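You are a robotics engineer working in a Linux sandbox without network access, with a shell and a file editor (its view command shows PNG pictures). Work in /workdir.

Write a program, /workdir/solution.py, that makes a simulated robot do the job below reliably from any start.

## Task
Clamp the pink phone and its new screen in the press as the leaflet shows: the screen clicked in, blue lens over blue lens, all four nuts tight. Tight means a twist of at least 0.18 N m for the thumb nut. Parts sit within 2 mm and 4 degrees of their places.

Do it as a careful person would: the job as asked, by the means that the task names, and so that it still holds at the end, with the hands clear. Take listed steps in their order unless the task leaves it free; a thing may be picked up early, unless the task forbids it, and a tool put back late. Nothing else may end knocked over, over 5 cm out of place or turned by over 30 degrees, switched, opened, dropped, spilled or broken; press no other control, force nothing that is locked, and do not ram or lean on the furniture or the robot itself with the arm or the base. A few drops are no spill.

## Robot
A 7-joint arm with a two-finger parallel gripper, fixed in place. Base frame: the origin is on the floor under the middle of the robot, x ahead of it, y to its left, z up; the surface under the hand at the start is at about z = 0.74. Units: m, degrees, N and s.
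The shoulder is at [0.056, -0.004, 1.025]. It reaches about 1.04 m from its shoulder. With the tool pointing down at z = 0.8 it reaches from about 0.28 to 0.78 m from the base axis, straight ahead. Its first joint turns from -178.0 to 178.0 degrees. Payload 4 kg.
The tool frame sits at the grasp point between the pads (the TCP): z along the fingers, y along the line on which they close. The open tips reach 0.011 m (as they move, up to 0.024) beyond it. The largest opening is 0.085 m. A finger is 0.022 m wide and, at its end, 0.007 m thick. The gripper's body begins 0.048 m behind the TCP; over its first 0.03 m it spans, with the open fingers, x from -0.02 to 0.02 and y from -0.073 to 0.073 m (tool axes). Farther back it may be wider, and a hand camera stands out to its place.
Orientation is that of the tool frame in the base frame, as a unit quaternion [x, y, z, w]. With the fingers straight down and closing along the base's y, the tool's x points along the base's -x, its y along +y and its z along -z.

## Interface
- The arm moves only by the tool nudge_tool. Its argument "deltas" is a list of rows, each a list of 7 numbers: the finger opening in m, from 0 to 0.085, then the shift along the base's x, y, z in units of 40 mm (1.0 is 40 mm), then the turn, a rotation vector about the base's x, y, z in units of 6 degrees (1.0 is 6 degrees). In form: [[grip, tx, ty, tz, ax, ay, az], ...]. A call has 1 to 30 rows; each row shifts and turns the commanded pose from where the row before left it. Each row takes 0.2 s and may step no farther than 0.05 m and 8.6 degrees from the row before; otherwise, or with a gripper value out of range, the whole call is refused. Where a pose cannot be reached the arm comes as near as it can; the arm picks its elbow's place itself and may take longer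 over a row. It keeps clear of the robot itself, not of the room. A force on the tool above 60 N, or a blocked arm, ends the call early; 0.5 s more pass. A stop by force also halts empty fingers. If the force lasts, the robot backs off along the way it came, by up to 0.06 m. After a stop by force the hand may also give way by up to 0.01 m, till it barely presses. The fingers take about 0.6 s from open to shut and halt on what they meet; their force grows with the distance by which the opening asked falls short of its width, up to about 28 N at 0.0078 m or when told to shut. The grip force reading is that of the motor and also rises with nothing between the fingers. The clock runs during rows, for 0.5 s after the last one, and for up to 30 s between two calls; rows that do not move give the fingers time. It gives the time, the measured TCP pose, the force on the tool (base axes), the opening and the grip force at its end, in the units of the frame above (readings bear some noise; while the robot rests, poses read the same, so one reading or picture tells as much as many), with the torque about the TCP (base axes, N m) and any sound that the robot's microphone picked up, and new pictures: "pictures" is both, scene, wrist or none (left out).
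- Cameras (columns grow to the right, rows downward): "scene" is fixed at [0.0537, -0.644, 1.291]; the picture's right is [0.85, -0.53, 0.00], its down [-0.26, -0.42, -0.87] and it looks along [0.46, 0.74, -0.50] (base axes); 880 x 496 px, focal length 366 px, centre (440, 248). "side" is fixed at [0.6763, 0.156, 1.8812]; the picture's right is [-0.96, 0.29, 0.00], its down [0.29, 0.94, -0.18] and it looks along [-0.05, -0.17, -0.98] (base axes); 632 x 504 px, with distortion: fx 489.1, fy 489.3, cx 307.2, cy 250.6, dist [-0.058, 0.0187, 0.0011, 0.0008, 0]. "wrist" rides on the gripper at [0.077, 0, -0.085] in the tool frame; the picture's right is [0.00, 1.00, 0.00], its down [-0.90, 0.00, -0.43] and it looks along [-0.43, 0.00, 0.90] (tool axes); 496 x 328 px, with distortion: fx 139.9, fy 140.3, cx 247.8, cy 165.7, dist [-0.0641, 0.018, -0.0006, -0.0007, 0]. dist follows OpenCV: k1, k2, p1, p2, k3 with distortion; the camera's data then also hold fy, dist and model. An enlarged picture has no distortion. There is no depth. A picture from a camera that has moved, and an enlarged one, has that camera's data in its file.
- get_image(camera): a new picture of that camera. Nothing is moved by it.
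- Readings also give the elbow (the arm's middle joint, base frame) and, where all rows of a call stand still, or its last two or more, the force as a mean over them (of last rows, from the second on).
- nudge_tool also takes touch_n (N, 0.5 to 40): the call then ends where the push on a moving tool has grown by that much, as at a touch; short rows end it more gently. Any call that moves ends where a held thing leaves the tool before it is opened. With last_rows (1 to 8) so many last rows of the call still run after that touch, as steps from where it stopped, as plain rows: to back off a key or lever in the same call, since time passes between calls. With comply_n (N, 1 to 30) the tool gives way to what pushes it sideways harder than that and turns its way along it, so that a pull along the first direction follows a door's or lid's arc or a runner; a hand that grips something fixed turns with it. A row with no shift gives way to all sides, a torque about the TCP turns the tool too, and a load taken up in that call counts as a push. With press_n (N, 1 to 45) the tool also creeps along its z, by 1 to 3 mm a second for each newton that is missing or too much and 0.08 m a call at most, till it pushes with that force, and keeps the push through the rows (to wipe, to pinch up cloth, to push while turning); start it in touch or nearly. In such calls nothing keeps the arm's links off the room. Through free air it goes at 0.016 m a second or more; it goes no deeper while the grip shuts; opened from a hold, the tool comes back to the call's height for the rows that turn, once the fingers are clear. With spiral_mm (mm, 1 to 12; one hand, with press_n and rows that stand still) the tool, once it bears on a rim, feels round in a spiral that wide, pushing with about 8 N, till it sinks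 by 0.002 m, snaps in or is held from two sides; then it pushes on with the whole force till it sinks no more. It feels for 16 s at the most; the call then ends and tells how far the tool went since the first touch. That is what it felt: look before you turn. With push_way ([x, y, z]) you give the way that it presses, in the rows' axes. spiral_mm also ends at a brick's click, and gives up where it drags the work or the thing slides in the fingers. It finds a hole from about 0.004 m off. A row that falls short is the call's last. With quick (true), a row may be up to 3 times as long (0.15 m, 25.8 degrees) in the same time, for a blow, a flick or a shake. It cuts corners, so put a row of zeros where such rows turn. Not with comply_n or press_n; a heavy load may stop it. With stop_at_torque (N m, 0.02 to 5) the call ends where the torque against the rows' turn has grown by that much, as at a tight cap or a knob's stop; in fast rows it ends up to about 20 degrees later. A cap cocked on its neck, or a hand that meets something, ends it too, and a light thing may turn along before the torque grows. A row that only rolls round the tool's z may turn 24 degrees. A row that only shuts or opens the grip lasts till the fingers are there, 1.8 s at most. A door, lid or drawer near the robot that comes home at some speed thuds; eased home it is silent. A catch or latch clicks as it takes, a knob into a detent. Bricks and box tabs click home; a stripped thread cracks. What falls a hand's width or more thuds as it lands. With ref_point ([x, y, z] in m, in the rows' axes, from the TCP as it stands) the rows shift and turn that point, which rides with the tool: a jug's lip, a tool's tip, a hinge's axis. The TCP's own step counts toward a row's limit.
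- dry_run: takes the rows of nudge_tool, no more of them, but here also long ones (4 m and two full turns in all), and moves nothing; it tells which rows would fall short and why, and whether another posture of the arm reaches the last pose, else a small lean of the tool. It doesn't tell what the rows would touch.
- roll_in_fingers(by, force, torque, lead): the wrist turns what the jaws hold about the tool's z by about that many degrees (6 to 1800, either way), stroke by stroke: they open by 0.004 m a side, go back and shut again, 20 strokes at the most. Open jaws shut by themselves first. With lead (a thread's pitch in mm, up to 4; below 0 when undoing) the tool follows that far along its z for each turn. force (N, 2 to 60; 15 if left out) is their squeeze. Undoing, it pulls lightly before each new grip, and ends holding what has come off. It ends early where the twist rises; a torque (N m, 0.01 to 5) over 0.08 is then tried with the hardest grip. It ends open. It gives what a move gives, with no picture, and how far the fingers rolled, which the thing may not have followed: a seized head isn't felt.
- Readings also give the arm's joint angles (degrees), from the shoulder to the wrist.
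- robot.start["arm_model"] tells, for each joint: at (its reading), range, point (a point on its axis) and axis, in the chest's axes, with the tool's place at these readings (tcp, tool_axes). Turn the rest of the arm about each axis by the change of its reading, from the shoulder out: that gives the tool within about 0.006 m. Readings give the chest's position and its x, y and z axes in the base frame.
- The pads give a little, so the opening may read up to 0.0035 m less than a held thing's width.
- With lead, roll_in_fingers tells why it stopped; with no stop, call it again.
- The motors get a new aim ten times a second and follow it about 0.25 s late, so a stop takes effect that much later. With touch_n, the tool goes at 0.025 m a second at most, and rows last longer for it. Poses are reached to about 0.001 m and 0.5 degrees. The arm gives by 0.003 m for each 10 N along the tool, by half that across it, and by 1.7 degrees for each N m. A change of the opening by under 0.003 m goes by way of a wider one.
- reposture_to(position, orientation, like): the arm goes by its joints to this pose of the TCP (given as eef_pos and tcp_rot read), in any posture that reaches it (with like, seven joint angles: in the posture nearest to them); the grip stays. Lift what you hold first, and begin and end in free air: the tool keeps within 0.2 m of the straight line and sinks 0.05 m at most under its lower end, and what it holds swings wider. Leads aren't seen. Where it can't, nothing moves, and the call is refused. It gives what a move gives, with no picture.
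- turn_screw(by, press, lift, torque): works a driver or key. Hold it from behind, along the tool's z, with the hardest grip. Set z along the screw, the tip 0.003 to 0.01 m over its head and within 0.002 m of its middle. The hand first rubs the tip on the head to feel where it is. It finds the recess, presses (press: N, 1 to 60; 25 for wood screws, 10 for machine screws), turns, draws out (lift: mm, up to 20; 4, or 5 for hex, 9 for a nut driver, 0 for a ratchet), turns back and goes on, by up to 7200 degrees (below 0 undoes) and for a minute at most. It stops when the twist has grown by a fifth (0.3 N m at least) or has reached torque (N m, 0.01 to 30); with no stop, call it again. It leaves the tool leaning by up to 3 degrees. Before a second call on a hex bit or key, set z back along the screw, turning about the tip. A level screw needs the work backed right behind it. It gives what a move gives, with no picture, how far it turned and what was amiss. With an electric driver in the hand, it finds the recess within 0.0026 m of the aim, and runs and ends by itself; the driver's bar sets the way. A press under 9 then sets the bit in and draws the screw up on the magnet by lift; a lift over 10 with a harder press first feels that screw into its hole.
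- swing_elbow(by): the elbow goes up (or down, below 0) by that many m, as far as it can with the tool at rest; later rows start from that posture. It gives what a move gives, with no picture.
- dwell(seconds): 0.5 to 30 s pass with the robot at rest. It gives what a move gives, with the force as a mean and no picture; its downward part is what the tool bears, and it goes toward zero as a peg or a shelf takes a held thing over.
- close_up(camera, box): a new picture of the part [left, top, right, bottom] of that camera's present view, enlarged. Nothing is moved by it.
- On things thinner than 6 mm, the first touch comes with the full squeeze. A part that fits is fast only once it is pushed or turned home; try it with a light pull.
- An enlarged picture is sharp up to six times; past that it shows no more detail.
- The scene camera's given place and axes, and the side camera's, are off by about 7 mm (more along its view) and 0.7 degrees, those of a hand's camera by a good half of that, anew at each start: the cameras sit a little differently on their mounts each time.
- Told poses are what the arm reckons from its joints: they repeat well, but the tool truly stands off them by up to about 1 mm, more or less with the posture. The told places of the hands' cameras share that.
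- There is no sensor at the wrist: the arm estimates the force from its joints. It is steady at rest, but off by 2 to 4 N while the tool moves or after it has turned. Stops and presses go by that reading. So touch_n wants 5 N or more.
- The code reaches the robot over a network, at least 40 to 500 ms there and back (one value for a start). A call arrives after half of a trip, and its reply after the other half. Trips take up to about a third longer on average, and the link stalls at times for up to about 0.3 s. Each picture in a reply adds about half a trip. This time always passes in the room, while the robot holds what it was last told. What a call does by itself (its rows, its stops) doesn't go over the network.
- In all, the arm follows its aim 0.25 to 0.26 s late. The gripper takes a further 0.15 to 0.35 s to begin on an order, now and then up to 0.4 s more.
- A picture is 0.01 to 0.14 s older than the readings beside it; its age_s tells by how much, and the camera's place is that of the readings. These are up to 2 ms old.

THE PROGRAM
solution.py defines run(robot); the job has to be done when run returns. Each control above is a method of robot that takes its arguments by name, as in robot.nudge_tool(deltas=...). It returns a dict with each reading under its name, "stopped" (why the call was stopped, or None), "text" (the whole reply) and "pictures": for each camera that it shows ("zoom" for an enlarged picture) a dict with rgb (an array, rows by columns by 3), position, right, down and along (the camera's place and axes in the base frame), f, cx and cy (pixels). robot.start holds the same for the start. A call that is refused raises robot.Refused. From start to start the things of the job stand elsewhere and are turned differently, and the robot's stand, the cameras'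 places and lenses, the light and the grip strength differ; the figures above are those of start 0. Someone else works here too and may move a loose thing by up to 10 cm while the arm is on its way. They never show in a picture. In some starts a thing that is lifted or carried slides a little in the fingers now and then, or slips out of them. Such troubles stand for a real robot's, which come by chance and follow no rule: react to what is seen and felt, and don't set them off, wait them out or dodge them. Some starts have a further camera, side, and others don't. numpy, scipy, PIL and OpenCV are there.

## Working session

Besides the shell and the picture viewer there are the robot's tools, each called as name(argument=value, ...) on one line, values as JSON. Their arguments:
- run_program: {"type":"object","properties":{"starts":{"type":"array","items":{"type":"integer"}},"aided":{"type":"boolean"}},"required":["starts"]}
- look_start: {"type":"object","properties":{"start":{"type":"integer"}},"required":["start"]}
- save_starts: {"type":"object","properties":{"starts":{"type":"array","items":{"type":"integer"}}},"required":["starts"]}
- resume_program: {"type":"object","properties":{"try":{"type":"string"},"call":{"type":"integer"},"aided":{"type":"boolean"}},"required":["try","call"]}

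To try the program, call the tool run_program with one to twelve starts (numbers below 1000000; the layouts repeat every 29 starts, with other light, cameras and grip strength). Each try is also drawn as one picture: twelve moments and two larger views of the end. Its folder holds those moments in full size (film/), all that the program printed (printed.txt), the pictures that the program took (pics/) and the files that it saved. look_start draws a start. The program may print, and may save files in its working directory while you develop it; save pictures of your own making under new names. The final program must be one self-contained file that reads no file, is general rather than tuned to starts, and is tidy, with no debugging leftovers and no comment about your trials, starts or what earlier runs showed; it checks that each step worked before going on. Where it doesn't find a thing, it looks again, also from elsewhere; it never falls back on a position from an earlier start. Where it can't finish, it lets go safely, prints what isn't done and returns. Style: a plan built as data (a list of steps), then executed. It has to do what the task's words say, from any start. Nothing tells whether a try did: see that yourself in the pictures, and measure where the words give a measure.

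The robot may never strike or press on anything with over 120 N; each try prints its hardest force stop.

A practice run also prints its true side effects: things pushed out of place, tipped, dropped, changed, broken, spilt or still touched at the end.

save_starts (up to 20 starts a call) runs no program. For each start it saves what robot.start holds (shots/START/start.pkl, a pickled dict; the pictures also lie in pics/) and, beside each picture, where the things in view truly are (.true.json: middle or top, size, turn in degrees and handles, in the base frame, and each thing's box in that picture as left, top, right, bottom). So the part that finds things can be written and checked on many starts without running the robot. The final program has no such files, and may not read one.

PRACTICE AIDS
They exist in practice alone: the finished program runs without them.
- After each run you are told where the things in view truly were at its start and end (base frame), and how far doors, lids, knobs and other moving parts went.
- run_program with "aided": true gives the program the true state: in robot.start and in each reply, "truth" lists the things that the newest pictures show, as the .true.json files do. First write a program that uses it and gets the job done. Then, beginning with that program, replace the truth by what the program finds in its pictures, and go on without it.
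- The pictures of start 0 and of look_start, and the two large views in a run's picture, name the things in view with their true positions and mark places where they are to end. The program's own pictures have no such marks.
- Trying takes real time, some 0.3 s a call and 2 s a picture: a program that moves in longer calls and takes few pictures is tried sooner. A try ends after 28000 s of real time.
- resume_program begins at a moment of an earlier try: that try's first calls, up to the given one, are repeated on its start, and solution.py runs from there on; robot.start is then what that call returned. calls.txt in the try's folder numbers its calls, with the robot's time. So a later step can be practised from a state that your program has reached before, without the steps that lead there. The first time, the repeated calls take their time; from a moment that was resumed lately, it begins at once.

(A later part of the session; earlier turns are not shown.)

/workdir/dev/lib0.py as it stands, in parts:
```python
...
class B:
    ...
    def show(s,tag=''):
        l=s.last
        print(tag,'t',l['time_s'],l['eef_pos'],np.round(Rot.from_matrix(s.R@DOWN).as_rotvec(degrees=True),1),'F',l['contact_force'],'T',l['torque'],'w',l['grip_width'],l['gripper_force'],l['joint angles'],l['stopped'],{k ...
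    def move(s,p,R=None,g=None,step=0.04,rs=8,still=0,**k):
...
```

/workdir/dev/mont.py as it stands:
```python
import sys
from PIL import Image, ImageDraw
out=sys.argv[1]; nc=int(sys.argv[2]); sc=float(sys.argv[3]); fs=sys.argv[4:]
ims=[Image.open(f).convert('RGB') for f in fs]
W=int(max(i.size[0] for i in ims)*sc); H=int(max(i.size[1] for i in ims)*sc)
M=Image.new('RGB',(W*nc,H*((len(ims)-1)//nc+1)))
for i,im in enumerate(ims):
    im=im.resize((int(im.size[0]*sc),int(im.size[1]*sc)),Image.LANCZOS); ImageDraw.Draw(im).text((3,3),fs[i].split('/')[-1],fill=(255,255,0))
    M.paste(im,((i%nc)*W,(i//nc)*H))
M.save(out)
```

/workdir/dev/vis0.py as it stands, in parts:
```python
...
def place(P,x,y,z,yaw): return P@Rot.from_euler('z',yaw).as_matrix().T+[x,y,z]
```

```bash
cd /workdir && grep -o '{"name": "screen press leaflet[^}]*}' shots/5/pics/*.true.json | head -2; grep -o '{"name": "press parts board[^}]*}' shots/5/pics/*.true.json | head -1
mkdir -p dev/src && cat > dev/src/00_head.py <<'E'
"""Clamp a phone and its new screen in the screen press, in the order of the leaflet.

The hand camera surveys the table and is calibrated on the press. Each part is then measured by its
edges before it is gripped, again in the fingers together with the press, and once more after it has
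been let go. Lengths are in m, angles in degrees; poses are 4 x 4 matrices.
"""
from dataclasses import dataclass, field

import cv2
import numpy as np
from scipy.ndimage import gaussian_filter1d, maximum_filter1d
from scipy.optimize import least_squares
from scipy.spatial.transform import Rotation

E
cat > dev/src/10_geom.py <<'E'

# ---------------------------------------------------------------- poses

UP = np.array([0.0, 0.0, 1.0])


class Trouble(Exception):
    """A step did not work out."""


def turn(vector):
    return Rotation.from_rotvec(vector, degrees=True).as_matrix()


def turn_of(matrix):
    return Rotation.from_matrix(matrix[:3, :3]).as_rotvec(degrees=True)


def pose(position=(0, 0, 0), rotation=np.eye(3)):
    result = np.eye(4)
    result[:3, :3], result[:3, 3] = rotation, position
    return result


def level(x=0.0, y=0.0, z=0.0, yaw=0.0):
    return pose((x, y, z), turn(UP * yaw))


def shifted(frame, by):
    return pose(frame[:3, 3] + by, frame[:3, :3])


def inverse(frame):
    return pose(-frame[:3, :3].T @ frame[:3, 3], frame[:3, :3].T)


def carry(frame, points):
    return np.asarray(points) @ frame[:3, :3].T + frame[:3, 3]


def yaw_of(frame):
    return np.degrees(np.arctan2(frame[1, 0], frame[0, 0]))


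def tilt_of(frame):
    return np.degrees(np.arccos(min(1.0, abs(frame[2, 2]))))


def wrap(angle, period=360.0):
    return (angle + period / 2) % period - period / 2


def gap(frame, other):
    """Shift and rotation vector, in base axes, that take one pose to the other."""
    return other[:3, 3] - frame[:3, 3], turn_of(other[:3, :3] @ frame[:3, :3].T)


def ramp(value, low, high):
    return np.clip((value - low) / (high - low), 0.0, 1.0)

E
cat > dev/src/20_arm.py <<'E'

# ---------------------------------------------------------------- the arm

FINGERS_DOWN = pose(rotation=np.diag([1.0, -1.0, -1.0]))    # with the camera on the +x side
WIDEST = 0.085
ROLL_LIMIT = 150.0      # keeps the last joint off its end


def tip_reach(opening):
    """How far the finger tips stand beyond the TCP; they swing on links as they close."""
    link = 0.05715
    return 0.0241 - link + np.sqrt(link ** 2 - (opening / 2 - 0.0055) ** 2)


def hand_boxes(opening):
    """The hand as boxes (lowest corner, highest corner) in the tool frame, the fingers' first."""
    tip, inner = tip_reach(opening), opening / 2
    boxes = []
    for half, near, far, back, front in ((0.011, inner, inner + 0.008, tip - 0.02, tip),
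                                         (0.012, inner, inner + 0.015, tip - 0.045, tip - 0.02),
                                         (0.020, inner / 2, inner + 0.032, -0.08, tip - 0.042)):
        boxes += [((-half, near, back), (half, far, front)), ((-half, -far, back), (half, -near, front))]
    boxes += [((-0.020, -0.066, -0.10), (0.020, 0.066, -0.048)),     # palm and knuckles
              ((-0.045, -0.047, -0.31), (0.045, 0.047, -0.065)),     # wrist
              ((0.030, -0.047, -0.18), (0.100, 0.047, -0.065))]      # camera
    return np.array(boxes)


class Arm:
    """Moves the tool by rows and keeps track of the commanded pose."""

    def __init__(self, robot):
        self.robot = robot
        self.reading = robot.start
        self.aim = self.pose
        self.grip = WIDEST
        model = robot.start["arm_model"]
        joints = np.array(model["point"]) @ np.array(robot.start["chest axes"]) + robot.start["chest position"]
        self.shoulder = np.array([*joints[0][:2], joints[1][2]])
        self.hand_length = np.linalg.norm(np.subtract(model["tcp"], model["point"][5]))
        self.reach = np.linalg.norm(joints[3] - joints[1]) + np.linalg.norm(joints[5] - joints[3]) - 0.018

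    @property
    def pose(self):
        return pose(self.reading["eef_pos"], Rotation.from_quat(self.reading["tcp_rot"]).as_matrix())

    @property
    def opening(self):
        return self.reading["grip_width"]

    def wrist(self, tool):
        return tool[:3, 3] - self.hand_length * tool[:3, 2]

    def bearing(self, point):
        return np.degrees(np.arctan2(point[1] - self.shoulder[1], point[0] - self.shoulder[0]))

    def split(self, tool):
        """The tool's lean from straight down (a rotation vector) and its heading from the arm's bearing."""
        axis = np.cross(-UP, tool[:3, 2])
        sine = np.linalg.norm(axis)
        lean = axis / max(sine, 1e-9) * np.degrees(np.arctan2(sine, -tool[2, 2]))
        return lean, wrap(yaw_of(turn(-lean) @ tool[:3, :3]) - self.bearing(self.wrist(tool)))

    def can_reach(self, tool):
        span = self.wrist(tool) - self.shoulder
        return (np.linalg.norm(span) < self.reach and np.linalg.norm(span[:2]) > 0.25
                and abs(self.split(tool)[1]) < ROLL_LIMIT)

    def command(self, name, **arguments):
        """Any call after which the commanded pose is to be taken as the measured one."""
        self.reading = getattr(self.robot, name)(**arguments)
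        self.aim = self.pose
        return self.reading

    def follow(self, poses, **options):
        """Go through the poses, one row each. Returns why the arm stopped short, or None."""
        for first in range(0, len(poses), 30):
            rows = []
            for target in poses[first:first + 30]:
                shift, rotation = gap(self.aim, target)
                rows.append([float(value) for value in (self.grip, *(shift / 0.04), *(rotation / 6))])
                self.aim = target
            self.reading = self.robot.nudge_tool(deltas=rows, **options)
            fell_short = any(key.startswith("out of reach") for key in self.reading)
            if self.reading["stopped"] or fell_short:
                self.aim = self.pose
                return self.reading["stopped"] or "out of reach"
        return None

    def line(self, target, step=0.02, **options):
        shift, rotation = gap(self.aim, target)
        count = max(1, int(np.ceil(max(np.linalg.norm(shift) / step, np.linalg.norm(rotation) / 5))))
        return self.follow([pose(self.aim[:3, 3] + part * shift, turn(part * rotation) @ self.aim[:3, :3])
                            for part in np.arange(1, count + 1) / count], **options)

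    def rest(self, rows=2, **options):
        return self.follow([self.aim] * rows, **options)

    def set_grip(self, opening):
        self.grip = float(np.clip(opening, 0.0, WIDEST))
        self.rest(3)

    def sweep_path(self, start, target, step, roll=None):
        """Poses from start to target with the wrist on a line, the hand rolling the way its joint allows."""
        (lean0, heading0), (lean1, heading1) = self.split(start), self.split(target)
        if roll is not None:
            heading0 = roll + wrap(heading0 - roll)
        wrist0, wrist1 = self.wrist(start), self.wrist(target)
        yaw0, yaw1 = heading0 + self.bearing(wrist0), heading1 + self.bearing(wrist1)
        size = max(np.linalg.norm(wrist1 - wrist0) + self.hand_length * np.radians(np.linalg.norm(lean1 - lean0)),
                   (abs(yaw1 - yaw0) + np.linalg.norm(lean1 - lean0)) * 0.005)
        count = int(np.ceil(size / step)) + 1
        poses = []
        for part in np.interp(np.arange(1, count + 1), (0, 1, count - 1, count), (0, 0.5, count - 1.5, count - 1)):
            part /= max(count - 1, 1)
            rotation = turn(lean0 + part * (lean1 - lean0)) @ turn(UP * (yaw0 + part * (yaw1 - yaw0)))
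            rotation = rotation @ FINGERS_DOWN[:3, :3]
            poses.append(pose(wrist0 + part * (wrist1 - wrist0) + self.hand_length * rotation[:, 2], rotation))
        return poses + [target]

    def sweep(self, target, step=0.04):
        return self.follow(self.sweep_path(self.aim, target, step, self.reading["joint angles"][6]))

E
cat > dev/src/30_cam.py <<'E'

# ---------------------------------------------------------------- the hand camera

def camera_pose(picture):
    axes = np.array([picture["right"], picture["down"], picture["along"]]).T
    return pose(picture["position"], Rotation.from_matrix(axes).as_matrix())


class Camera:
    """The hand camera; `error` is how it truly sits against its told place."""

    def __init__(self, robot, arm):
        self.robot, self.arm = robot, arm
        self.lens = robot.start["pictures"]["wrist"]
        self.mount = inverse(arm.pose) @ camera_pose(self.lens)
        self.error = np.eye(4)

    def shoot(self, box):
        height, width = self.lens["rgb"].shape[:2]
        box = np.clip(np.round(box), 0, (width, height, width, height))
        picture = self.robot.close_up(camera="wrist", box=[int(edge) for edge in box])["pictures"]["zoom"]
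        return View(picture, self, self.arm.opening)

    def look_at(self, points, margin=0.01):
        """An enlarged picture that holds the points."""
        local = carry(inverse(self.arm.pose @ self.mount @ self.error), points)
        depth = np.maximum(local[:, 2:], 0.03)
        pixels = local[:, :2] / depth * self.lens["f"] + (self.lens["cx"], self.lens["cy"])
        border = margin / depth * self.lens["f"]
        size = np.array(self.lens["rgb"].shape[1::-1])
        low, high = np.clip((pixels - border).min(0), 0, size), np.clip((pixels + border).max(0), 0, size)
        half = size / 2 * max(((high - low) / size).max(), 1 / 6)
        middle = np.clip((low + high) / 2, half, size - half)
        return self.shoot((*(middle - half), *(middle + half)))

    def look_wide(self):
        """Most of the view beyond the finger tips."""
        height, width = self.lens["rgb"].shape[:2]
        return self.shoot((0.17 * width, 0, 0.83 * width, 0.62 * height))

    def tool_for(self, position, rotation):
        """The pose of the tool, so turned, that puts the camera at this position."""
        return pose(position - rotation @ self.mount[:3, 3], rotation)


class View:
    """One picture with the place it was taken from."""

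    def __init__(self, picture, camera, opening):
        self.rgb = np.ascontiguousarray(picture["rgb"][..., :3], np.float32)
        self.told, self.camera, self.opening = camera_pose(picture), camera, opening
        self.tool = self.told @ inverse(camera.mount)
        self.focal, self.centre = picture["f"], np.array([picture["cx"], picture["cy"]]) - 0.5

    @property
    def eye(self):
        return (self.told @ self.camera.error)[:3, 3]

    def project(self, points):
        local = carry(inverse(self.told @ self.camera.error), points)
        return local[..., :2] / np.maximum(local[..., 2:], 1e-3) * self.focal + self.centre

    def sample(self, pixels):
        """Colours at a two-dimensional array of pixels; NaN outside the picture."""
        pixels = np.clip(pixels, -10, 5000).astype(np.float32)
        return cv2.remap(self.rgb, pixels, None, cv2.INTER_LINEAR, borderValue=(np.nan,) * 3)

    def hidden_by(self, frame, boxes, points):
        """Which points lie behind or in any of the boxes, which are given in that frame."""
        eye, points = carry(inverse(frame), self.eye), carry(inverse(frame), points)
        hidden = np.zeros(points.shape[:-1], bool)
        for low, high in boxes:
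            first, second = (low - eye) / (points - eye + 1e-12), (high - eye) / (points - eye + 1e-12)
            enter, leave = np.minimum(first, second).max(-1), np.maximum(first, second).min(-1)
            hidden |= (enter < leave) & (enter < 1) & (leave > 0)
        return hidden

    def behind_hand(self, points):
        return self.hidden_by(self.tool, hand_boxes(self.opening)[:7], points)

E
cat > dev/build.sh <<'E'
#!/bin/sh
cd /workdir/dev && cat src/*.py > main.py && python3 -m py_compile main.py
E
chmod +x dev/build.sh; dev/build.sh
cat > solution.py <<'E'
import sys,pickle
sys.path.insert(0,'/workdir/dev')
from main import *
def run(robot):
    arm=Arm(robot); cam=Camera(robot,arm); out=[]
    print(arm.shoulder,arm.hand_length,arm.reach)
    for az in (-32,-4,22,46):
        o=turn(UP*az); R=o@turn((0,-10,0))@turn(UP*90)@FINGERS_DOWN[:3,:3]
        T=cam.tool_for(np.array([arm.shoulder[0],arm.shoulder[1],1.14])+o[:,0]*0.57,R)
        why=arm.sweep(T); print(az,arm.can_reach(T),why,arm.reading['time_s'],arm.reading['joint angles'],np.round(gap(T,arm.pose)[0]*1e3,1))
        v=cam.look_wide(); out.append(v)
    cam.robot=None; cam.arm=None
    pickle.dump(out,open('survey.pkl','wb'))
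E
```

```text
shots/5/pics/000_scene.true.json:{"name": "screen press leaflet", "centre": [0.882, 0.103, 0.873], "size": [0.42, 0.193, 0.265], "yaw": -90.0, "tilt": 0, "foot_top_z": [0.74, 1.005], "box": [232, 180, 375, 288]}
shots/5/pics/000_side.true.json:{"name": "screen press leaflet", "centre": [0.882, 0.103, 0.873], "size": [0.42, 0.193, 0.265], "yaw": -90.0, "tilt": 0, "foot_top_z": [0.74, 1.005], "box": [271, 354, 528, 514]}
shots/5/pics/000_scene.true.json:{"name": "press parts board", "centre": [0.585, -0.127, 0.745], "size": [0.16, 0.27, 0.011], "yaw": -78.0, "tilt": 0, "foot_top_z": [0.74, 0.751], "box": [256, 302, 364, 401]}
```

run_program(starts=[0,6,13], aided=true)

```text
start 0: the program ran to its end; ended at 13 s after 8 calls; force stops 0; side effects: none; picture: runs/006_start0/film.png
truly, at the start (base frame, m): end stop middle [0.837, -0.378, 0.752], turned -176.0 degrees; end stop middle [0.651, 0.385, 0.752], turned 97.0 degrees; silicone bed middle [0.478, 0.146, 0.754], turned -74.0 degrees; pink phone body middle [0.563, 0.17, 0.755], turned -74.0 degrees; pressing pad middle [0.539, -0.301, 0.754], turned -88.0 degrees; pressure plate middle [0.627, -0.297, 0.755], turned -88.0 degrees; cross bar middle [0.693, -0.295, 0.756], turned -88.0 degrees; cross bar middle [0.741, -0.293, 0.756], turned -88.0 degrees; white phone screen middle [0.647, 0.195, 0.752], turned -74.0 degrees; thumb nut middle [0.748, 0.015, 0.747], turned 57.0 degrees; thumb nut middle [0.451, -0.18, 0.747], turned -130.0 degrees; thumb nut middle [0.76, 0.088, 0.747], turned 87.0 degrees; thumb nut middle [0.732, -0.159, 0.747], turned -105.0 degrees; phone parts board middle [0.563, 0.17, 0.745], turned -74.0 degrees
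truly, at the end (base frame, m): end stop middle [0.837, -0.378, 0.752], turned -176.0 degrees; end stop middle [0.651, 0.385, 0.752], turned 97.0 degrees; silicone bed middle [0.478, 0.146, 0.754], turned -74.0 degrees; pink phone body middle [0.563, 0.17, 0.755], turned -74.0 degrees; pressing pad middle [0.539, -0.301, 0.754], turned -88.0 degrees; pressure plate middle [0.627, -0.297, 0.755], turned -88.0 degrees; cross bar middle [0.693, -0.295, 0.756], turned -88.0 degrees; cross bar middle [0.741, -0.293, 0.756], turned -88.0 degrees; white phone screen middle [0.647, 0.195, 0.752], turned -74.0 degrees; thumb nut middle [0.748, 0.015, 0.747], turned 57.0 degrees; thumb nut middle [0.451, -0.18, 0.747], turned -130.0 degrees; thumb nut middle [0.76, 0.088, 0.747], turned 87.0 degrees; thumb nut middle [0.732, -0.159, 0.747], turned -105.0 degrees; phone parts board middle [0.563, 0.17, 0.745], turned -74.0 degrees
[0.06   0.     1.0248] 0.30950008077543373 0.7173164020465318
-32 True None 4.4 [-62.6, 39.7, -49.6, 60.3, 30.8, 81.5, 79.0] [ 0.2  0.6 -0.1]
-4 True None 7.2 [-35.5, 40.8, -52.9, 60.1, 33.5, 82.5, 77.3] [ 0.8  0.6 -0.2]
22 True None 9.8 [-11.0, 42.2, -57.7, 60.1, 37.2, 83.7, 75.9] [0.9 0.4 0.2]
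46 True None 12.4 [12.2, 42.8, -60.1, 60.7, 39.0, 83.9, 74.4] [-0.4  1.  -0.2]

start 6: the program ran to its end; ended at 19 s after 9 calls; force stops 0; side effects: none; picture: runs/006_start6/film.png
truly, at the start (base frame, m): end stop middle [0.328, -0.077, 0.752], turned 8.0 degrees; end stop middle [0.723, 0.557, 0.752], turned -43.0 degrees; silicone bed middle [0.46, 0.34, 0.754], turned -104.0 degrees; pink phone body middle [0.545, 0.319, 0.755], turned -104.0 degrees; pressing pad middle [0.541, -0.186, 0.754], turned -96.0 degrees; pressure plate middle [0.629, -0.194, 0.755], turned -96.0 degrees; cross bar middle [0.695, -0.201, 0.756], turned -96.0 degrees; cross bar middle [0.742, -0.205, 0.756], turned -96.0 degrees; white phone screen middle [0.631, 0.298, 0.752], turned -104.0 degrees; thumb nut middle [0.532, 0.009, 0.747], turned -13.0 degrees; thumb nut middle [0.535, 0.063, 0.747], turned 139.0 degrees; thumb nut middle [0.413, 0.138, 0.747], turned -103.0 degrees; thumb nut middle [0.429, -0.132, 0.747], turned -156.0 degrees; press parts board middle [0.629, -0.194, 0.745], turned -96.0 degrees
truly, at the end (base frame, m): end stop middle [0.328, -0.077, 0.752], turned 8.0 degrees; end stop middle [0.723, 0.557, 0.752], turned -43.0 degrees; silicone bed middle [0.46, 0.34, 0.754], turned -104.0 degrees; pink phone body middle [0.545, 0.319, 0.755], turned -104.0 degrees; pressing pad middle [0.541, -0.186, 0.754], turned -96.0 degrees; pressure plate middle [0.629, -0.194, 0.755], turned -96.0 degrees; cross bar middle [0.695, -0.201, 0.756], turned -96.0 degrees; cross bar middle [0.742, -0.205, 0.756], turned -96.0 degrees; white phone screen middle [0.631, 0.298, 0.752], turned -104.0 degrees; thumb nut middle [0.532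, 0.009, 0.747], turned -13.0 degrees; thumb nut middle [0.535, 0.063, 0.747], turned 139.0 degrees; thumb nut middle [0.413, 0.138, 0.747], turned -103.0 degrees; thumb nut middle [0.429, -0.132, 0.747], turned -156.0 degrees; phone parts board middle [0.545, 0.319, 0.745], turned -104.0 degrees; screen press leaflet middle [0.833, 0.163, 0.873], turned -87.0 degrees
[6.0000e-02 1.2400e-04 1.0252e+00] 0.30950027463638863 0.717216179458893
-32 True None 8.3 [-48.1, 33.0, -15.0, 61.2, 7.6, 76.8, 93.2] [-0.6 -1.3  0.3]
-4 True None 11.8 [-23.8, 33.7, -22.4, 61.3, 12.1, 77.0, 90.3] [-0.1 -0.6  0.4]
22 True None 15.1 [-1.1, 35.0, -30.3, 61.0, 17.6, 78.1, 86.5] [-0.8 -0.9 -0.1]
46 True None 18.4 [20.3, 35.9, -35.8, 61.4, 21.0, 78.3, 84.7] [-0.9 -1.   0.1]

start 13: the program ran to its end; ended at 16 s after 9 calls; force stops 0; side effects: none; picture: runs/006_start13/film.png
truly, at the start (base frame, m): end stop middle [0.74, -0.366, 0.752], turned 160.0 degrees; end stop middle [0.874, 0.45, 0.752], turned 15.0 degrees; silicone bed middle [0.462, 0.279, 0.754], turned -62.0 degrees; pink phone body middle [0.54, 0.32, 0.755], turned -62.0 degrees; pressing pad middle [0.542, -0.173, 0.754], turned -89.0 degrees; pressure plate middle [0.63, -0.172, 0.755], turned -89.0 degrees; cross bar middle [0.696, -0.171, 0.756], turned -89.0 degrees; cross bar middle [0.744, -0.17, 0.756], turned -89.0 degrees; white phone screen middle [0.618, 0.36, 0.752], turned -62.0 degrees; thumb nut middle [0.37, 0.038, 0.747], turned 121.0 degrees; thumb nut middle [0.741, 0.099, 0.747], turned 170.0 degrees; thumb nut middle [0.546, 0.019, 0.747], turned -167.0 degrees; thumb nut middle [0.742, 0.014, 0.747], turned -79.0 degrees; press parts board middle [0.63, -0.172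, 0.745], turned -89.0 degrees
truly, at the end (base frame, m): end stop middle [0.74, -0.366, 0.752], turned 160.0 degrees; end stop middle [0.874, 0.45, 0.752], turned 15.0 degrees; silicone bed middle [0.462, 0.279, 0.754], turned -62.0 degrees; pink phone body middle [0.54, 0.32, 0.755], turned -62.0 degrees; pressing pad middle [0.542, -0.173, 0.754], turned -89.0 degrees; pressure plate middle [0.63, -0.172, 0.755], turned -89.0 degrees; cross bar middle [0.696, -0.171, 0.756], turned -89.0 degrees; cross bar middle [0.744, -0.17, 0.756], turned -89.0 degrees; white phone screen middle [0.618, 0.36, 0.752], turned -62.0 degrees; thumb nut middle [0.37, 0.038, 0.747], turned 121.0 degrees; thumb nut middle [0.741, 0.099, 0.747], turned 170.0 degrees; thumb nut middle [0.546, 0.019, 0.747], turned -167.0 degrees; thumb nut middle [0.742, 0.014, 0.747], turned -79.0 degrees; phone parts board middle [0.54, 0.32, 0.745], turned -62.0 degrees
[0.06   0.     1.0247] 0.3095004038769578 0.7171706784659793
-32 True None 7.9 [-43.6, 32.5, -6.3, 61.0, 2.2, 76.8, 96.0] [ 0.4 -0.7 -0.1]
-4 True None 10.5 [-19.7, 33.2, -14.6, 60.9, 7.4, 77.0, 92.7] [ 0.5 -0.8 -0.7]
22 True None 13.0 [2.8, 34.1, -22.0, 60.5, 12.1, 77.7, 90.1] [ 0.7 -0.6 -0.4]
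46 True None 15.4 [23.5, 34.7, -28.5, 61.0, 16.2, 77.5, 87.8] [ 0.9 -0.5  0.1]
```

```bash
cd /workdir/runs; python3 ../dev/mont.py ../pics/a.png 4 1 006_start0/pics/*zoom.png 006_start6/pics/*zoom.png 006_start13/pics/*zoom.png
```

```text
(no output)
```

View /workdir/pics/a.png

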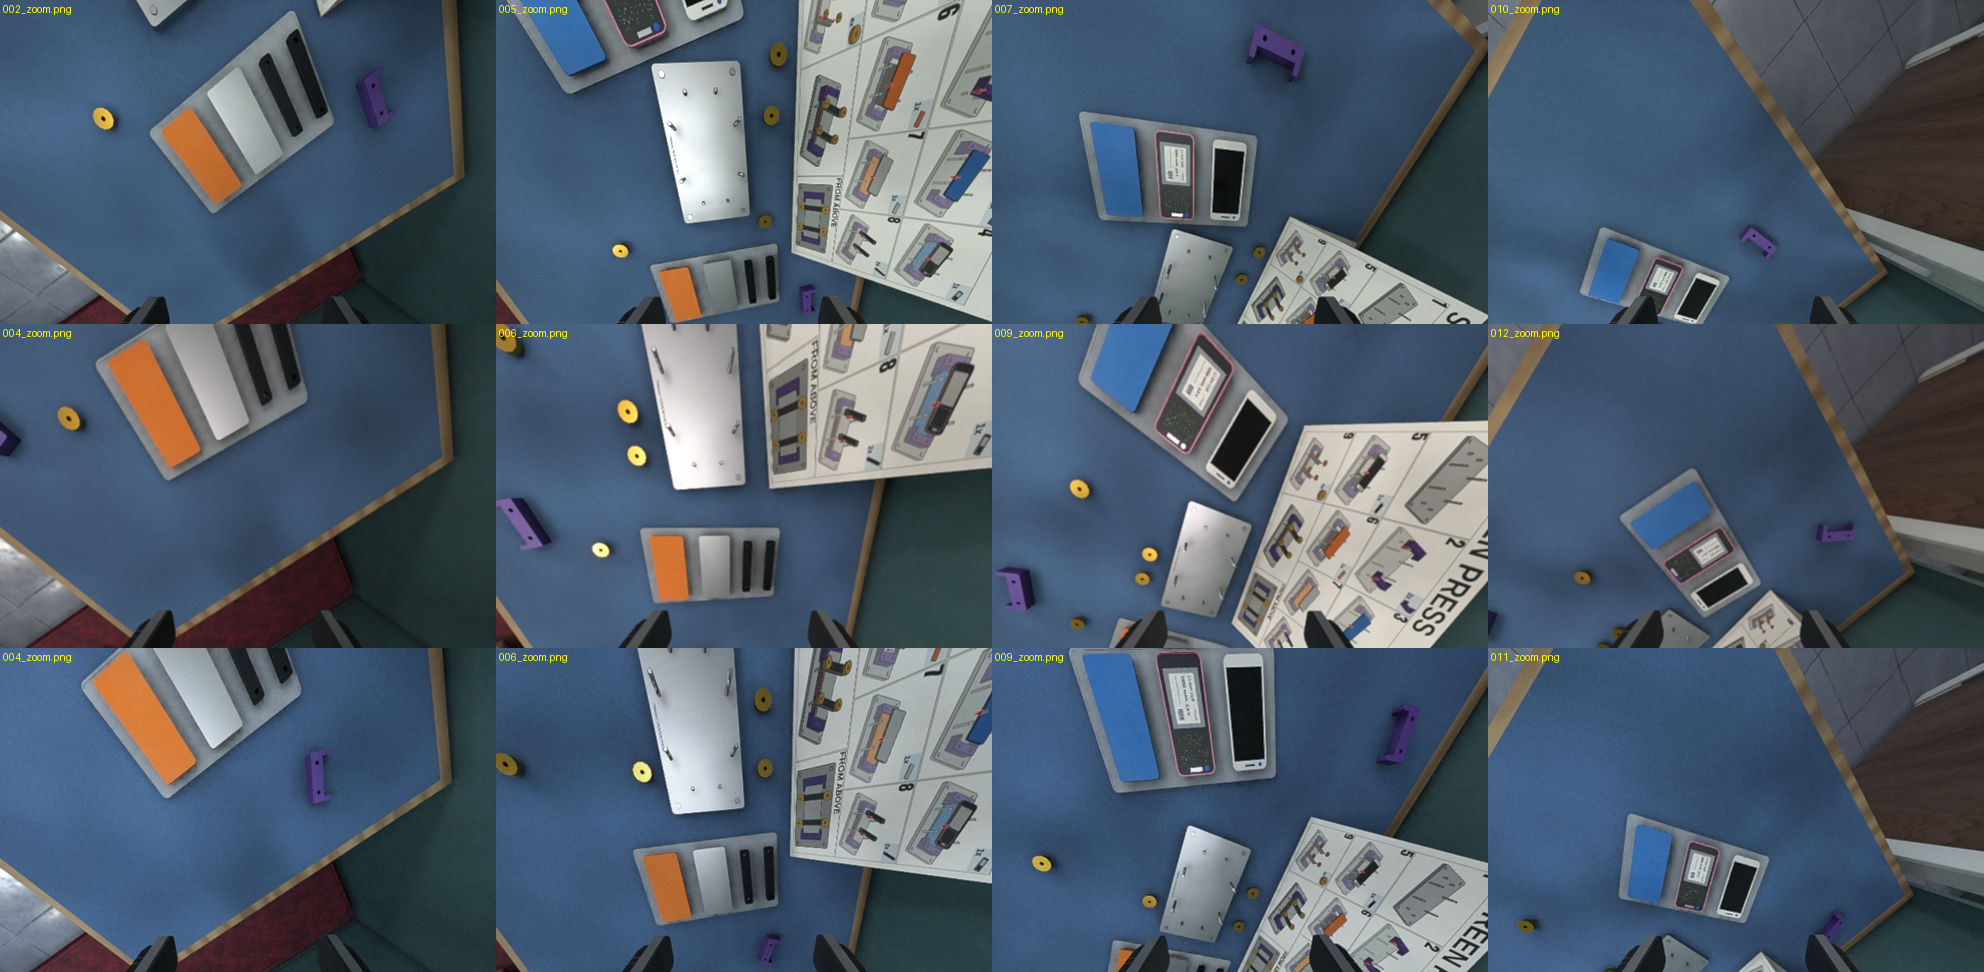

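```bash
cd /workdir && cat > dev/src/40_kinds.py <<'E'

# ---------------------------------------------------------------- what the things look like

def hues(rgb):
    """How much redder and how much bluer than green, as logarithms, and the brightness."""
    logs = np.log(rgb + 6.0)
    return logs[..., 0] - logs[..., 1], logs[..., 2] - logs[..., 1], rgb.mean(-1)


def purple(red, blue, _):
    return ramp(red, -0.05, 0.12) * ramp(blue, 0.18, 0.35)


def pink(red, blue, _):
    return ramp(red, 0.08, 0.25) * ramp(blue, -0.2, -0.05) * ramp(red - blue, -0.1, 0.05)


def orange(red, blue, _):
    return ramp(red, 0.1, 0.25) * ramp(-blue, 0.2, 0.45)


def brass(red, blue, _):
    return ramp(-blue, 0.05, 0.3) * ramp(red, -0.2, -0.05) * ramp(-red, -0.55, -0.4)


def azure(red, blue, light):
    return ramp(blue - red, 0.7, 1.1) * ramp(light, 25, 45)


def grey(red, blue, light):
    return ramp(-np.hypot(red, blue), -0.4, -0.22) * ramp(light, 35, 60)


def white(red, blue, light):
    return grey(red, blue, light) * ramp(light, 50, 110)


def black(red, blue, light):
    return ramp(-light, -85, -45) * ramp(red - blue, -0.7, -0.4)


def rectangle(length, width, corner=0.0, at=(0.0, 0.0)):
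    """Anticlockwise, with the corners cut off."""
    x, y = length / 2, width / 2
    half = [(x, corner - y), (x, y - corner), (x - corner, y), (corner - x, y)]
    return np.array(half + [(-u, -v) for u, v in half]) + at


def circle(radius, at=(0.0, 0.0), sides=16):
    angles = (np.arange(sides) + 0.5) * 2 * np.pi / sides
    return radius * np.c_[np.cos(angles), np.sin(angles)] + at


def edge_points(polygon, spacing, skip_corners):
    """Points on a polygon's sides, with the direction of each side."""
    points, ways = [], []
    for start, end in zip(polygon, np.roll(polygon, -1, 0)):
        length = np.linalg.norm(end - start)
        if length < 1e-6 or (skip_corners and np.abs(end - start).min() > 1e-6):
            continue
        count = max(1, round(length / spacing))
        points += [start + (end - start) * (index + 0.5) / count for index in range(count)]
        ways += [(end - start) / length] * count
    return np.pad(points, ((0, 0), (0, 1))), np.pad(ways, ((0, 0), (0, 1)))


def points_inside(polygon, spacing):
    low, high = polygon.min(0), polygon.max(0)
    grid = np.mgrid[low[0] + spacing / 2:high[0]:spacing, low[1] + spacing / 2:high[1]:spacing].reshape(2, -1).T
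    contour = (polygon * 1000).astype(np.float32)
    keep = [cv2.pointPolygonTest(contour, tuple(point * 1000), False) > 0 for point in grid]
    return np.pad(grid[keep], ((0, 0), (0, 1)))


@dataclass(eq=False)
class Kind:
    """A flat-topped thing. Its frame lies in its top face, with x along its length."""
    name: str
    outline: np.ndarray
    thickness: float
    colour: object                  # of the top face along its edges
    period: float = 180.0           # the turn after which its outline repeats
    cutouts: tuple = ()             # holes and dark fields in the top face
    patch: tuple = None             # (polygon, colour) by which it is told, if not the whole face
    lens: tuple = None              # where its blue lens is
    grips: tuple = ()               # (heading of the hand on it, width between the fingers)
    hang: float = 0.0               # how far it is to hang below the finger tips
    slope: float = 0.0              # of a face that leans back

    def __post_init__(self):
        self.radius = np.linalg.norm(self.outline, axis=1).max()
        spacing = self.radius / 28
        rim, ways = edge_points(self.outline, spacing, skip_corners=self.period >= 180)
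        pieces = [(rim, ways, "top")]
        if self.thickness:
            pieces.append((rim[::2] - UP * self.thickness, ways[::2], "foot"))
        pieces += [(*edge_points(cutout[::-1], spacing * 1.5, False), "cutout") for cutout in self.cutouts]
        lean = turn((self.slope, 0, 0)).T
        self.points = np.vstack([points for points, _, _ in pieces]) @ lean
        self.ways = np.vstack([ways for _, ways, _ in pieces]) @ lean
        self.walls = np.cross(self.ways, UP @ lean)
        self.role = np.concatenate([[role] * len(points) for points, _, role in pieces])
        self.patch = self.patch or (self.outline, self.colour)
        self.patch_points = points_inside(self.patch[0], self.radius / 10) @ lean
        self.solid = np.vstack([self.points, points_inside(self.outline, 0.008) @ lean])


SLAB = rectangle(0.136, 0.059, 0.009)
ACROSS = (0.0, 180.0)
LENS = (0.0596, 0.0173, 0.0)
PIN_X, PIN_Y, PIN_HEIGHT = 0.0786, 0.022, 0.014
STUD_X, STUD_Y, STUD_HEIGHT = 0.036, 0.047, 0.052

PRESS = Kind("press", rectangle(0.226, 0.124, 0.007), 0.014, grey)
LEAFLET = Kind("leaflet", rectangle(0.42, 0.322, 0.005, at=(0.0, 0.161)), 0.0, white, 360.0, slope=55.0)
STOP = Kind("end stop",
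            np.array([(-0.0381, -0.01), (0.0381, -0.01), (0.0381, 0.024), (0.0315, 0.024), (0.0301, 0.022),
                      (0.0301, 0.01), (-0.0301, 0.01), (-0.0301, 0.022), (-0.0315, 0.024), (-0.0381, 0.024)]),
            0.024, purple, 360.0, cutouts=(circle(0.0033, (-PIN_Y, 0)), circle(0.0033, (PIN_Y, 0))),
            grips=((0.0, 0.020), (180.0, 0.020), (90.0, 0.0762), (-90.0, 0.0762)), hang=0.006)
BED = Kind("silicone bed", SLAB, 0.006, azure, grips=tuple((way, 0.059) for way in ACROSS), hang=0.0008)
PHONE = Kind("phone", SLAB, 0.008, pink, lens=LENS, patch=(rectangle(0.044, 0.046, at=(0.033, 0)), black),
             grips=BED.grips, hang=0.001)
DISPLAY = rectangle(0.1076, 0.0505)
SCREEN = Kind("screen", rectangle(0.1328, 0.056, 0.008), 0.003, white, cutouts=(DISPLAY,), lens=LENS,
              patch=(DISPLAY, black), grips=tuple((way, 0.056) for way in ACROSS), hang=0.0003)
PAD = Kind("pressing pad", SLAB, 0.007, orange, grips=BED.grips, hang=0.001)
PLATE = Kind("pressure plate", SLAB, 0.008, grey, grips=BED.grips, hang=0.001)
BAR = Kind("cross bar", rectangle(0.1136, 0.0177, 0.003), 0.010, black,
           cutouts=(circle(0.0035, (-STUD_Y, 0)), circle(0.0035, (STUD_Y, 0))),
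           grips=tuple((way, 0.018) for way in ACROSS), hang=0.0015)
NUT = Kind("thumb nut", circle(0.013, sides=12), 0.014, brass, 30.0, cutouts=(circle(0.0033),),
           grips=tuple((way, 0.0251) for way in range(0, 360, 30)), hang=0.003)

E
cat > dev/src/50_fit.py <<'E'

# ---------------------------------------------------------------- finding and measuring things

@dataclass(eq=False)
class Sighting:
    kind: Kind
    pose: np.ndarray
    quality: float      # 1 where every edge and colour is as it should be


def nudged(frame, change):
    """The frame after a shift and a turn along its own axes."""
    return frame @ pose(change[:3], turn(change[3:]))


class Edges:
    """Where a picture has edges across the edges that a thing would show at a given pose."""
    STEP = 0.5

    def __init__(self, view, kind, frame, spans, screen=None):
        eye = carry(inverse(frame), view.eye)
        facing = ((eye - kind.points) * kind.walls).sum(1) > 0
        world = carry(frame, kind.points)
        pixels = view.project(world)
        along = view.project(carry(frame, kind.points + 1e-4 * kind.ways)) - pixels
        along /= np.linalg.norm(along, axis=1, keepdims=True) + 1e-12
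        outward = np.c_[-along[:, 1], along[:, 0]]
        drop = np.where(kind.role == "foot", 1.0, -1.0)[:, None] * UP * kind.thickness
        wall = np.abs(((view.project(carry(frame, kind.points + drop)) - pixels) * outward).sum(1))
        keep = np.where(kind.role == "foot", facing, (kind.role == "cutout") | ~facing | (wall > 3))
        keep &= ~view.behind_hand(world) & (pixels > 3).all(1) & (pixels < np.array(view.rgb.shape[1::-1]) - 4).all(1)
        if screen:
            keep &= ~screen(view, world)
        self.view, self.points, self.ways = view, kind.points[keep], kind.ways[keep]
        self.telling = ((kind.role != "foot") & ((kind.role == "cutout") | ~facing | (kind.thickness == 0)))[keep]
        self.pixels, self.outward, along = pixels[keep], outward[keep], along[keep]
        sizes = np.array([1e-4] * 3 + [0.05] * 3)
        self.slopes = np.stack([((view.project(carry(nudged(frame, change), self.points)) - self.pixels)
                                 * self.outward).sum(1) for change in np.diag(sizes)], 1) / sizes
        if keep.any():
            self.reach = min(np.abs(self.slopes * spans).sum(1).max() + 4, 90)
            self.scan(kind, along)

    def scan(self, kind, along):
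        self.offsets = np.arange(-np.ceil(self.reach) - 3, np.ceil(self.reach) + 3.1, self.STEP)
        line = self.pixels[:, None] + self.offsets[:, None] * self.outward[:, None]
        colours = np.mean([self.view.sample(line + side * along[:, None]) for side in (-1.2, 0, 1.2)], 0)
        change = gaussian_filter1d(colours, 1.3, axis=1, order=1) / self.STEP
        light = gaussian_filter1d(colours.mean(2), 4, axis=1)
        self.contrast = np.nan_to_num(np.linalg.norm(change, axis=2))
        relative = np.nan_to_num(self.contrast / (light + 40))
        peaks = (self.contrast == maximum_filter1d(self.contrast, 5, axis=1)) & (relative > 0.012)
        self.strength = peaks * relative / (relative + 0.04)
        likeness = np.nan_to_num(kind.colour(*hues(colours)))
        inner, outer = np.roll(likeness, 3, 1), np.roll(likeness, -3, 1)
        self.merit = self.strength * (0.4 + 0.3 * inner + 0.3 * np.clip(inner - outer, 0, 1))

    def votes(self, changes, slack):
        """For each change of the pose, the merit of the edges that come within the slack (pixels)."""
        near = self.merit.copy()
        for shift in 2 ** np.arange(int(np.log2(slack / self.STEP)) + 1):
            padded = np.pad(near, ((0, 0), (shift, shift)))
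            near = np.maximum(near, np.maximum(padded[:, 2 * shift:], padded[:, :-2 * shift])
                              - 0.6 * shift * self.STEP / slack)
        index = np.rint((changes @ self.slopes.T - self.offsets[0]) / self.STEP).astype(int)
        return near[np.arange(len(near)), np.clip(index, 0, near.shape[1] - 1)].sum(1)

    def nearest(self, slack):
        """Offset (pixels) and strength of the best edge near each point."""
        close = np.clip(1 - (self.offsets / slack) ** 2, 0, 1)
        rows, best = np.arange(len(self.merit)), np.clip((self.merit * close).argmax(1), 1, len(close) - 2)
        before, peak, after = (self.contrast[rows, best + side] for side in (-1, 0, 1))
        fine = np.clip(0.5 * (before - after) / np.minimum(before - 2 * peak + after, -1e-6), -1, 1)
        return self.offsets[best] + fine * self.STEP, self.strength[rows, best] * (close[best] > 0)


def edges_in(views, kind, frame, spans=np.zeros(6), screen=None):
    found = [Edges(view, kind, frame, spans, screen) for view in views]
    return [edges for edges in found if len(edges.points)]


def best_change(found, spans):
    """The change of pose within the spans that gathers most edges, by narrowing down random trials."""
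    random = np.random.default_rng(0)
    pixels = max(edges.reach for edges in found)
    kept = np.zeros((1, 6))
    for width in (1.0, 0.3, 0.15, 0.08, 0.04, 0.02):
        trials = kept[random.integers(len(kept), size=5000)] + random.uniform(-1, 1, (5000, 6)) * spans * width
        trials = np.vstack([kept, np.clip(trials, -spans, spans)])
        votes = sum(edges.votes(trials, max(1.5, pixels * min(width, 0.5) / 3)) for edges in found)
        kept = trials[np.argsort(-votes)[:max(20, int(300 * width))]]
    return kept[0]


def measure(views, kind, guess, spans, leeway, screen=None):
    """Fit a thing to its edges.

    The spans tell how far to search, and the leeway how far the result may stray from the guess on
    the evidence of a few edges; both are shifts along and turns about the thing's own axes.
    `screen(view, points)` tells which points other things hide.
    """
    frame, spans, leeway = guess, np.array(spans, float), np.array(leeway, float)
    for share in (1.0, 0.25):
        found = edges_in(views, kind, frame, spans * share, screen)
        if not found:
            return Sighting(kind, guess, 0.0)
        frame = nudged(frame, best_change(found, spans * share))
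    for slack in (3.5, 2.5, 2.0):
        found = edges_in(views, kind, frame, screen=screen)
        if not found:
            return Sighting(kind, guess, 0.0)
        offsets, strength = (np.concatenate(values) for values in zip(*(edges.nearest(slack) for edges in found)))
        slopes = np.vstack([edges.slopes for edges in found])
        weight = strength * np.concatenate([np.where(edges.telling, 1.0, 0.3) for edges in found])
        strayed = inverse(guess) @ frame
        strayed, change = np.r_[strayed[:3, 3], turn_of(strayed)], np.zeros(6)
        for scale in (slack / 2, slack / 4, slack / 6):
            robust = weight / (1 + ((slopes @ change - offsets) / scale) ** 2)
            change = np.linalg.solve(slopes.T * robust @ slopes + np.diag(leeway ** -2),
                                     slopes.T * robust @ offsets - strayed / leeway ** 2)
        frame = nudged(frame, change)
    met = ramp(strength, 0.15, 0.45) * ramp(-np.abs(slopes @ change - offsets), -1.6, -0.8)
    telling = np.concatenate([edges.telling for edges in found])
    ways = np.abs(np.vstack([edges.ways for edges in found]))
    sides = [ways[:, 0] * telling, np.hypot(ways[:, 1], ways[:, 2]) * telling]
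    support = min((met * side).sum() / max(side.sum(), 10) for side in sides)
    return settle_looks(views, Sighting(kind, frame, support), screen)


def likeness(views, points, colour, screen=None):
    """How much the points that can be seen have that colour."""
    values = []
    for view in views:
        seen = ~view.behind_hand(points) & ~(screen(view, points) if screen else np.zeros(len(points), bool))
        colours = view.sample(view.project(points)[None])[0][seen]
        values += list(colour(*hues(colours[np.isfinite(colours[:, 0])])))
    return float(np.mean(values)) if values else 0.0


def settle_looks(views, sighting, screen):
    """Weigh a sighting by its colours, and turn it end for end if its lens says so."""
    kind, frame = sighting.kind, sighting.pose
    if kind.lens:
        lens = np.pad(circle(0.0015, sides=6), ((0, 0), (0, 1))) + kind.lens
        ends = [frame, frame @ level(yaw=180)]
        blues = [likeness(views, carry(end, lens), lambda red, blue, _: blue - red, screen) for end in ends]
        frame = ends[int(blues[1] > blues[0] + 0.25)]
    looks = likeness(views, carry(frame, kind.patch_points), kind.patch[1], screen)
    return Sighting(kind, frame, sighting.quality * float(ramp(looks, 0.15, 0.7)))


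def top_view(view, height, area, cell):
    """The picture redrawn on a level plane: rows run along x and columns along y; NaN where unseen."""
    grid = np.mgrid[area[0]:area[1]:cell, area[2]:area[3]:cell].transpose(1, 2, 0)
    points = np.dstack([grid, np.full(grid.shape[:2], height)])
    colours = view.sample(view.project(points))
    seen = np.isfinite(colours[..., 0])
    colours[seen] = np.where(view.behind_hand(points[seen])[:, None], np.nan, colours[seen])
    return colours, points


def likely_poses(view, kind, height, area, count):
    """Poses at that height where the outline and the colour of a kind match the picture best."""
    cell = max(0.0018, kind.radius / 28)
    colours, points = top_view(view, height, area, cell)
    seen = np.isfinite(colours[..., 0])
    colours = np.nan_to_num(colours)
    tint = (kind.patch[1](*hues(colours)) * seen).astype(np.float32)
    size = int(kind.radius / cell) + 2
    if tint.sum() < 10:
        return []
    if kind.lens:
        tint -= 0.1 * seen
    smooth = cv2.GaussianBlur(colours, (0, 0), 0.6)
    down, right = np.gradient(smooth, axis=(0, 1))
    energy = (down ** 2 + right ** 2).sum(2) + (0.05 * (smooth.mean(2) + 40)) ** 2
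    grain = np.dstack([(down ** 2 - right ** 2).sum(2), 2 * (down * right).sum(2)]) / energy[..., None]
    grain *= cv2.erode(seen.astype(np.uint8), np.ones((5, 5)))[..., None]
    left, top, width, rows = cv2.boundingRect((tint > 0.3).astype(np.uint8))
    window = np.s_[max(top - size, 0):top + rows + size, max(left - size, 0):left + width + size]
    layers = np.dstack([cv2.GaussianBlur(grain, (0, 0), 0.8), tint])[window].astype(np.float32)
    layers, points = np.pad(layers, ((size, size), (size, size), (0, 0))), points[window]
    yaws = np.arange(0, 360 if kind.lens else kind.period, max(4.0, np.degrees(2.2 * cell / kind.radius)))
    scores = np.array([cv2.matchTemplate(layers, template(kind, yaw, cell, size), cv2.TM_CCORR) for yaw in yaws])
    best, poses = scores.max(0), []
    while len(poses) < count and best.max() > 0.4:
        row, column = np.unravel_index(best.argmax(), best.shape)
        poses.append(level(*points[row, column], yaws[scores[:, row, column].argmax()]))
        cv2.circle(best, (int(column), int(row)), int(0.02 / cell), 0.0, -1)
    return poses


def template(kind, yaw, cell, size):
    rotation = turn(UP * yaw)[:2, :2]
    result = np.zeros((2 * size + 1, 2 * size + 1, 3), np.float32)
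    top = kind.role == "top"
    rows, columns = np.rint(kind.points[top, :2] @ rotation.T / cell + size).astype(int).T
    walls = kind.walls[top, :2] @ rotation.T
    np.add.at(result, (rows, columns, 0), (walls[:, 0] ** 2 - walls[:, 1] ** 2) / top.sum())
    np.add.at(result, (rows, columns, 1), 2 * walls[:, 0] * walls[:, 1] / top.sum())
    mask = np.zeros(result.shape[:2], np.uint8)
    corners = (kind.patch[0] @ rotation.T / cell + size)[:, ::-1]
    cv2.fillPoly(mask, [np.rint(corners * 16).astype(np.int32)], 1, shift=4)
    result[..., 2] = 0.5 * mask / mask.sum()
    return result


def find(views, kind, heights, area, count=1, screen=None):
    """Sightings of a kind lying with its top at one of the heights, the best first and none twice."""
    spans = (0.006, 0.006, 0.0, 0.0, 0.0, min(15.0, np.degrees(0.006 / kind.radius)))
    sightings = [measure([view], kind, guess, spans, (0.02, 0.02, 0.001, 0.05, 0.05, 20.0), screen)
                 for view in views for height in heights
                 for guess in likely_poses(view, kind, height, area, count + 2)]
    kept = []
    for sighting in sorted(sightings, key=lambda sighting: -sighting.quality):
        if all(np.linalg.norm(sighting.pose[:2, 3] - other.pose[:2, 3]) > 0.02 for other in kept):
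            kept.append(sighting)
    return kept

E
dev/build.sh
cat > dev/truth.py <<'E'
import json,numpy as np
NAMES={'end stop':'end stop','silicone bed':'silicone bed','phone':'pink phone body','screen':'white phone screen','pressing pad':'pressing pad','pressure plate':'pressure plate','cross bar':'cross bar','thumb nut':'thumb nut','leaflet':'screen press leaflet'}
def start_truth(i):
    T={}
    for cam in ['scene','side','wrist']:
        try:
            for t in json.load(open(f'/workdir/shots/{i}/pics/000_{cam}.true.json'))['things']: T[(t['name'],tuple(t['centre']))]=t
        except FileNotFoundError: pass
    return list(T.values())
def err(kind,P,truth):
    """error in mm/deg against the nearest true thing"""
    ts=[t for t in truth if t['name']==NAMES.get(kind.name)]
    if not ts: return None
    c=P[:3,3]-P[:3,2]*kind.thickness/2; yaw=np.degrees(np.arctan2(P[1,0],P[0,0]))
    if kind.name=='end stop': c=c+P[:3,1]*0.007; yaw-=90
    t=min(ts,key=lambda t:np.linalg.norm(np.array(t['centre'])-c))
    per=360 if kind.lens else kind.period
    return np.round(np.r_[(c-t['centre'])*1e3,(yaw-t['yaw']+per/2)%per-per/2],1)
E
cat > dev/t_find.py <<'E'
import sys,pickle,time,glob
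from main import *
from truth import *
np.set_printoptions(suppress=True)
for d in sys.argv[1:]:
    V=pickle.load(open(d+'/survey.pkl','rb')); i=int(d.split('start')[1].strip('/')); tr=start_truth(i)
    print('start',i)
    for k,z,n in ((PRESS,0.754,1),(STOP,0.764,2),(BED,0.757,1),(PHONE,0.759,1),(SCREEN,0.754,1),(PAD,0.758,1),(PLATE,0.759,1),(BAR,0.761,2),(NUT,0.754,4)):
        t=time.time(); S=find(V,k,[z],(0.2,1.05,-0.7,0.8),n)
        print(' ',k.name,round(time.time()-t,1),' | '.join(f"{s.quality:.2f} {err(k,s.pose,tr) if k is not PRESS and j<n else np.round(s.pose[:2,3],3)}" for j,s in enumerate(S[:n+2])))
E
cd dev; python3 t_find.py ../runs/006_start*
```

```text
start 0
  press 2.1 0.58 [ 0.626 -0.258] | 0.54 [ 0.625 -0.309] | 0.50 [ 0.638 -0.025]
  end stop 4.4 1.00 [6.  2.3 0.1 1.2] | 1.00 [-0.4  5.9  0.2 -0.1] | 0.56 [ 0.84  -0.354] | 0.31 [0.628 0.402]
  silicone bed 1.3 1.00 [-2.  -2.7  0.   0.7] | 0.00 [0.643 0.063]
  phone 6.0 1.00 [81.  30.6 -0.5  0.6] | 0.80 [ 0.705 -0.293] | 0.68 [ 0.732 -0.292]
  screen 6.5 0.94 [-2.1  6.5  1.5  0.6] | 0.62 [ 0.647 -0.643] | 0.46 [ 0.71  -0.299]
  pressing pad 2.2 0.61 [2.1 8.2 1.4 0.6] | 0.00 [ 0.539 -0.316] | 0.00 [0.472 0.151]
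  pressure plate 3.4 0.98 [-67.5 475.   -0.1  14.8] | 0.98 [ 0.628 -0.296] | 0.97 [ 0.732 -0.292]
  cross bar 5.4 0.75 [3.2 2.9 0.  0.3] | 0.71 [ 2.4  2.8 -0.   0.3] | 0.48 [0.986 0.514] | 0.47 [ 1.    -0.484]
  thumb nut 3.2 1.00 [-3.8  3.   0.1 -3. ] | 1.00 [  2.3   9.7   0.  -11.1] | 1.00 [  2.   12.2   0.1 -11.4] | 1.00 [ 2.5  5.7 -0.   2.2] | 0.70 [0.975 0.565] | 0.67 [ 0.989 -0.604]
start 13
  press 1.7 1.00 [0.638 0.073] | 0.54 [0.592 0.334] | 0.52 [0.639 0.026]
  end stop 5.9 1.00 [-0.4  4.6 -0.4  0.5] | 0.99 [-6.2  1.2 -0.3 -0.1] | 0.57 [0.855 0.447] | 0.36 [ 0.714 -0.352]
  silicone bed 0.9 1.00 [-1.6  0.4 -0.2 -0.3] | 0.14 [0.471 0.26 ] | 0.00 [0.451 0.297]
  phone 6.6 0.94 [ 67.5  41.7   0.  179.8] | 0.94 [0.621 0.345] | 0.94 [0.541 0.319]
  screen 7.9 0.89 [-1.7  1.9  0.3  0.1] | 0.62 [ 0.678 -0.584] | 0.60 [ 0.645 -0.542]
  pressing pad 2.0 1.00 [-0.2  2.7  0.2  0.1] | 0.00 [0.606 0.117] | 0.00 [0.67  0.117]
  pressure plate 4.0 0.96 [-83.4 479.8  -0.6  26.4] | 0.96 [ 0.703 -0.172] | 0.92 [0.534 0.332]
  cross bar 5.1 0.96 [-0.7  4.7 -0.1  0.2] | 0.77 [-1.   4.3 -0.   0.3] | 0.58 [0.981 0.396] | 0.57 [0.972 0.57 ]
  thumb nut 3.2 1.00 [-2.3  2.6 -0.   3.5] | 1.00 [ -1.5   0.1   0.1 -12. ] | 1.00 [-0.8  1.4  0.   5.8] | 1.00 [-1.8  3.5 -0.1 -2.5] | 0.74 [ 0.967 -0.502] | 0.64 [0.959 0.649]
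start 6
  press 1.7 1.00 [0.639 0.071] | 0.65 [0.536 0.308] | 0.62 [0.853 0.012]
  end stop 6.6 1.00 [-5.1 -0.4 -0.1  0.4] | 0.96 [ 2.1  4.9 -0.3 -0.1] | 0.43 [0.7   0.557] | 0.00 [ 0.688 -0.224]
  silicone bed 0.9 0.84 [-2.   1.7 -1.   0. ] | 0.00 [0.54  0.304]
  phone 7.3 0.95 [ 71.3 -23.1  -0.  180. ] | 0.87 [0.544 0.322] | 0.83 [0.63 0.28]
  screen 7.6 0.87 [-2.6  1.4  0.1  0.1] | 0.52 [ 0.639 -0.544] | 0.48 [ 0.677 -0.589]
  pressing pad 2.9 1.00 [ 0.4 -1.3 -0.1  0.5] | 0.08 [ 0.544 -0.165] | 0.00 [0.544 0.319]
  pressure plate 3.9 1.00 [-80.7 516.9   0.   -8. ] | 0.95 [ 0.628 -0.194] | 0.92 [0.543 0.302]
  cross bar 5.8 0.91 [-2.1  4.8 -0.1  0.5] | 0.79 [-1.9  3.8 -0.1  0.6] | 0.67 [ 0.709 -0.602] | 0.58 [ 0.71  -0.579]
  thumb nut 3.2 1.00 [-1.   2.8  0.  13. ] | 1.00 [ 1.   1.4  0.1 14.3] | 1.00 [-0.9  3.2 -0.   0.8] | 1.00 [ 1.2  5.9 -0.2 -5.2] | 0.71 [0.962 0.647] | 0.69 [0.963 0.43 ]
```

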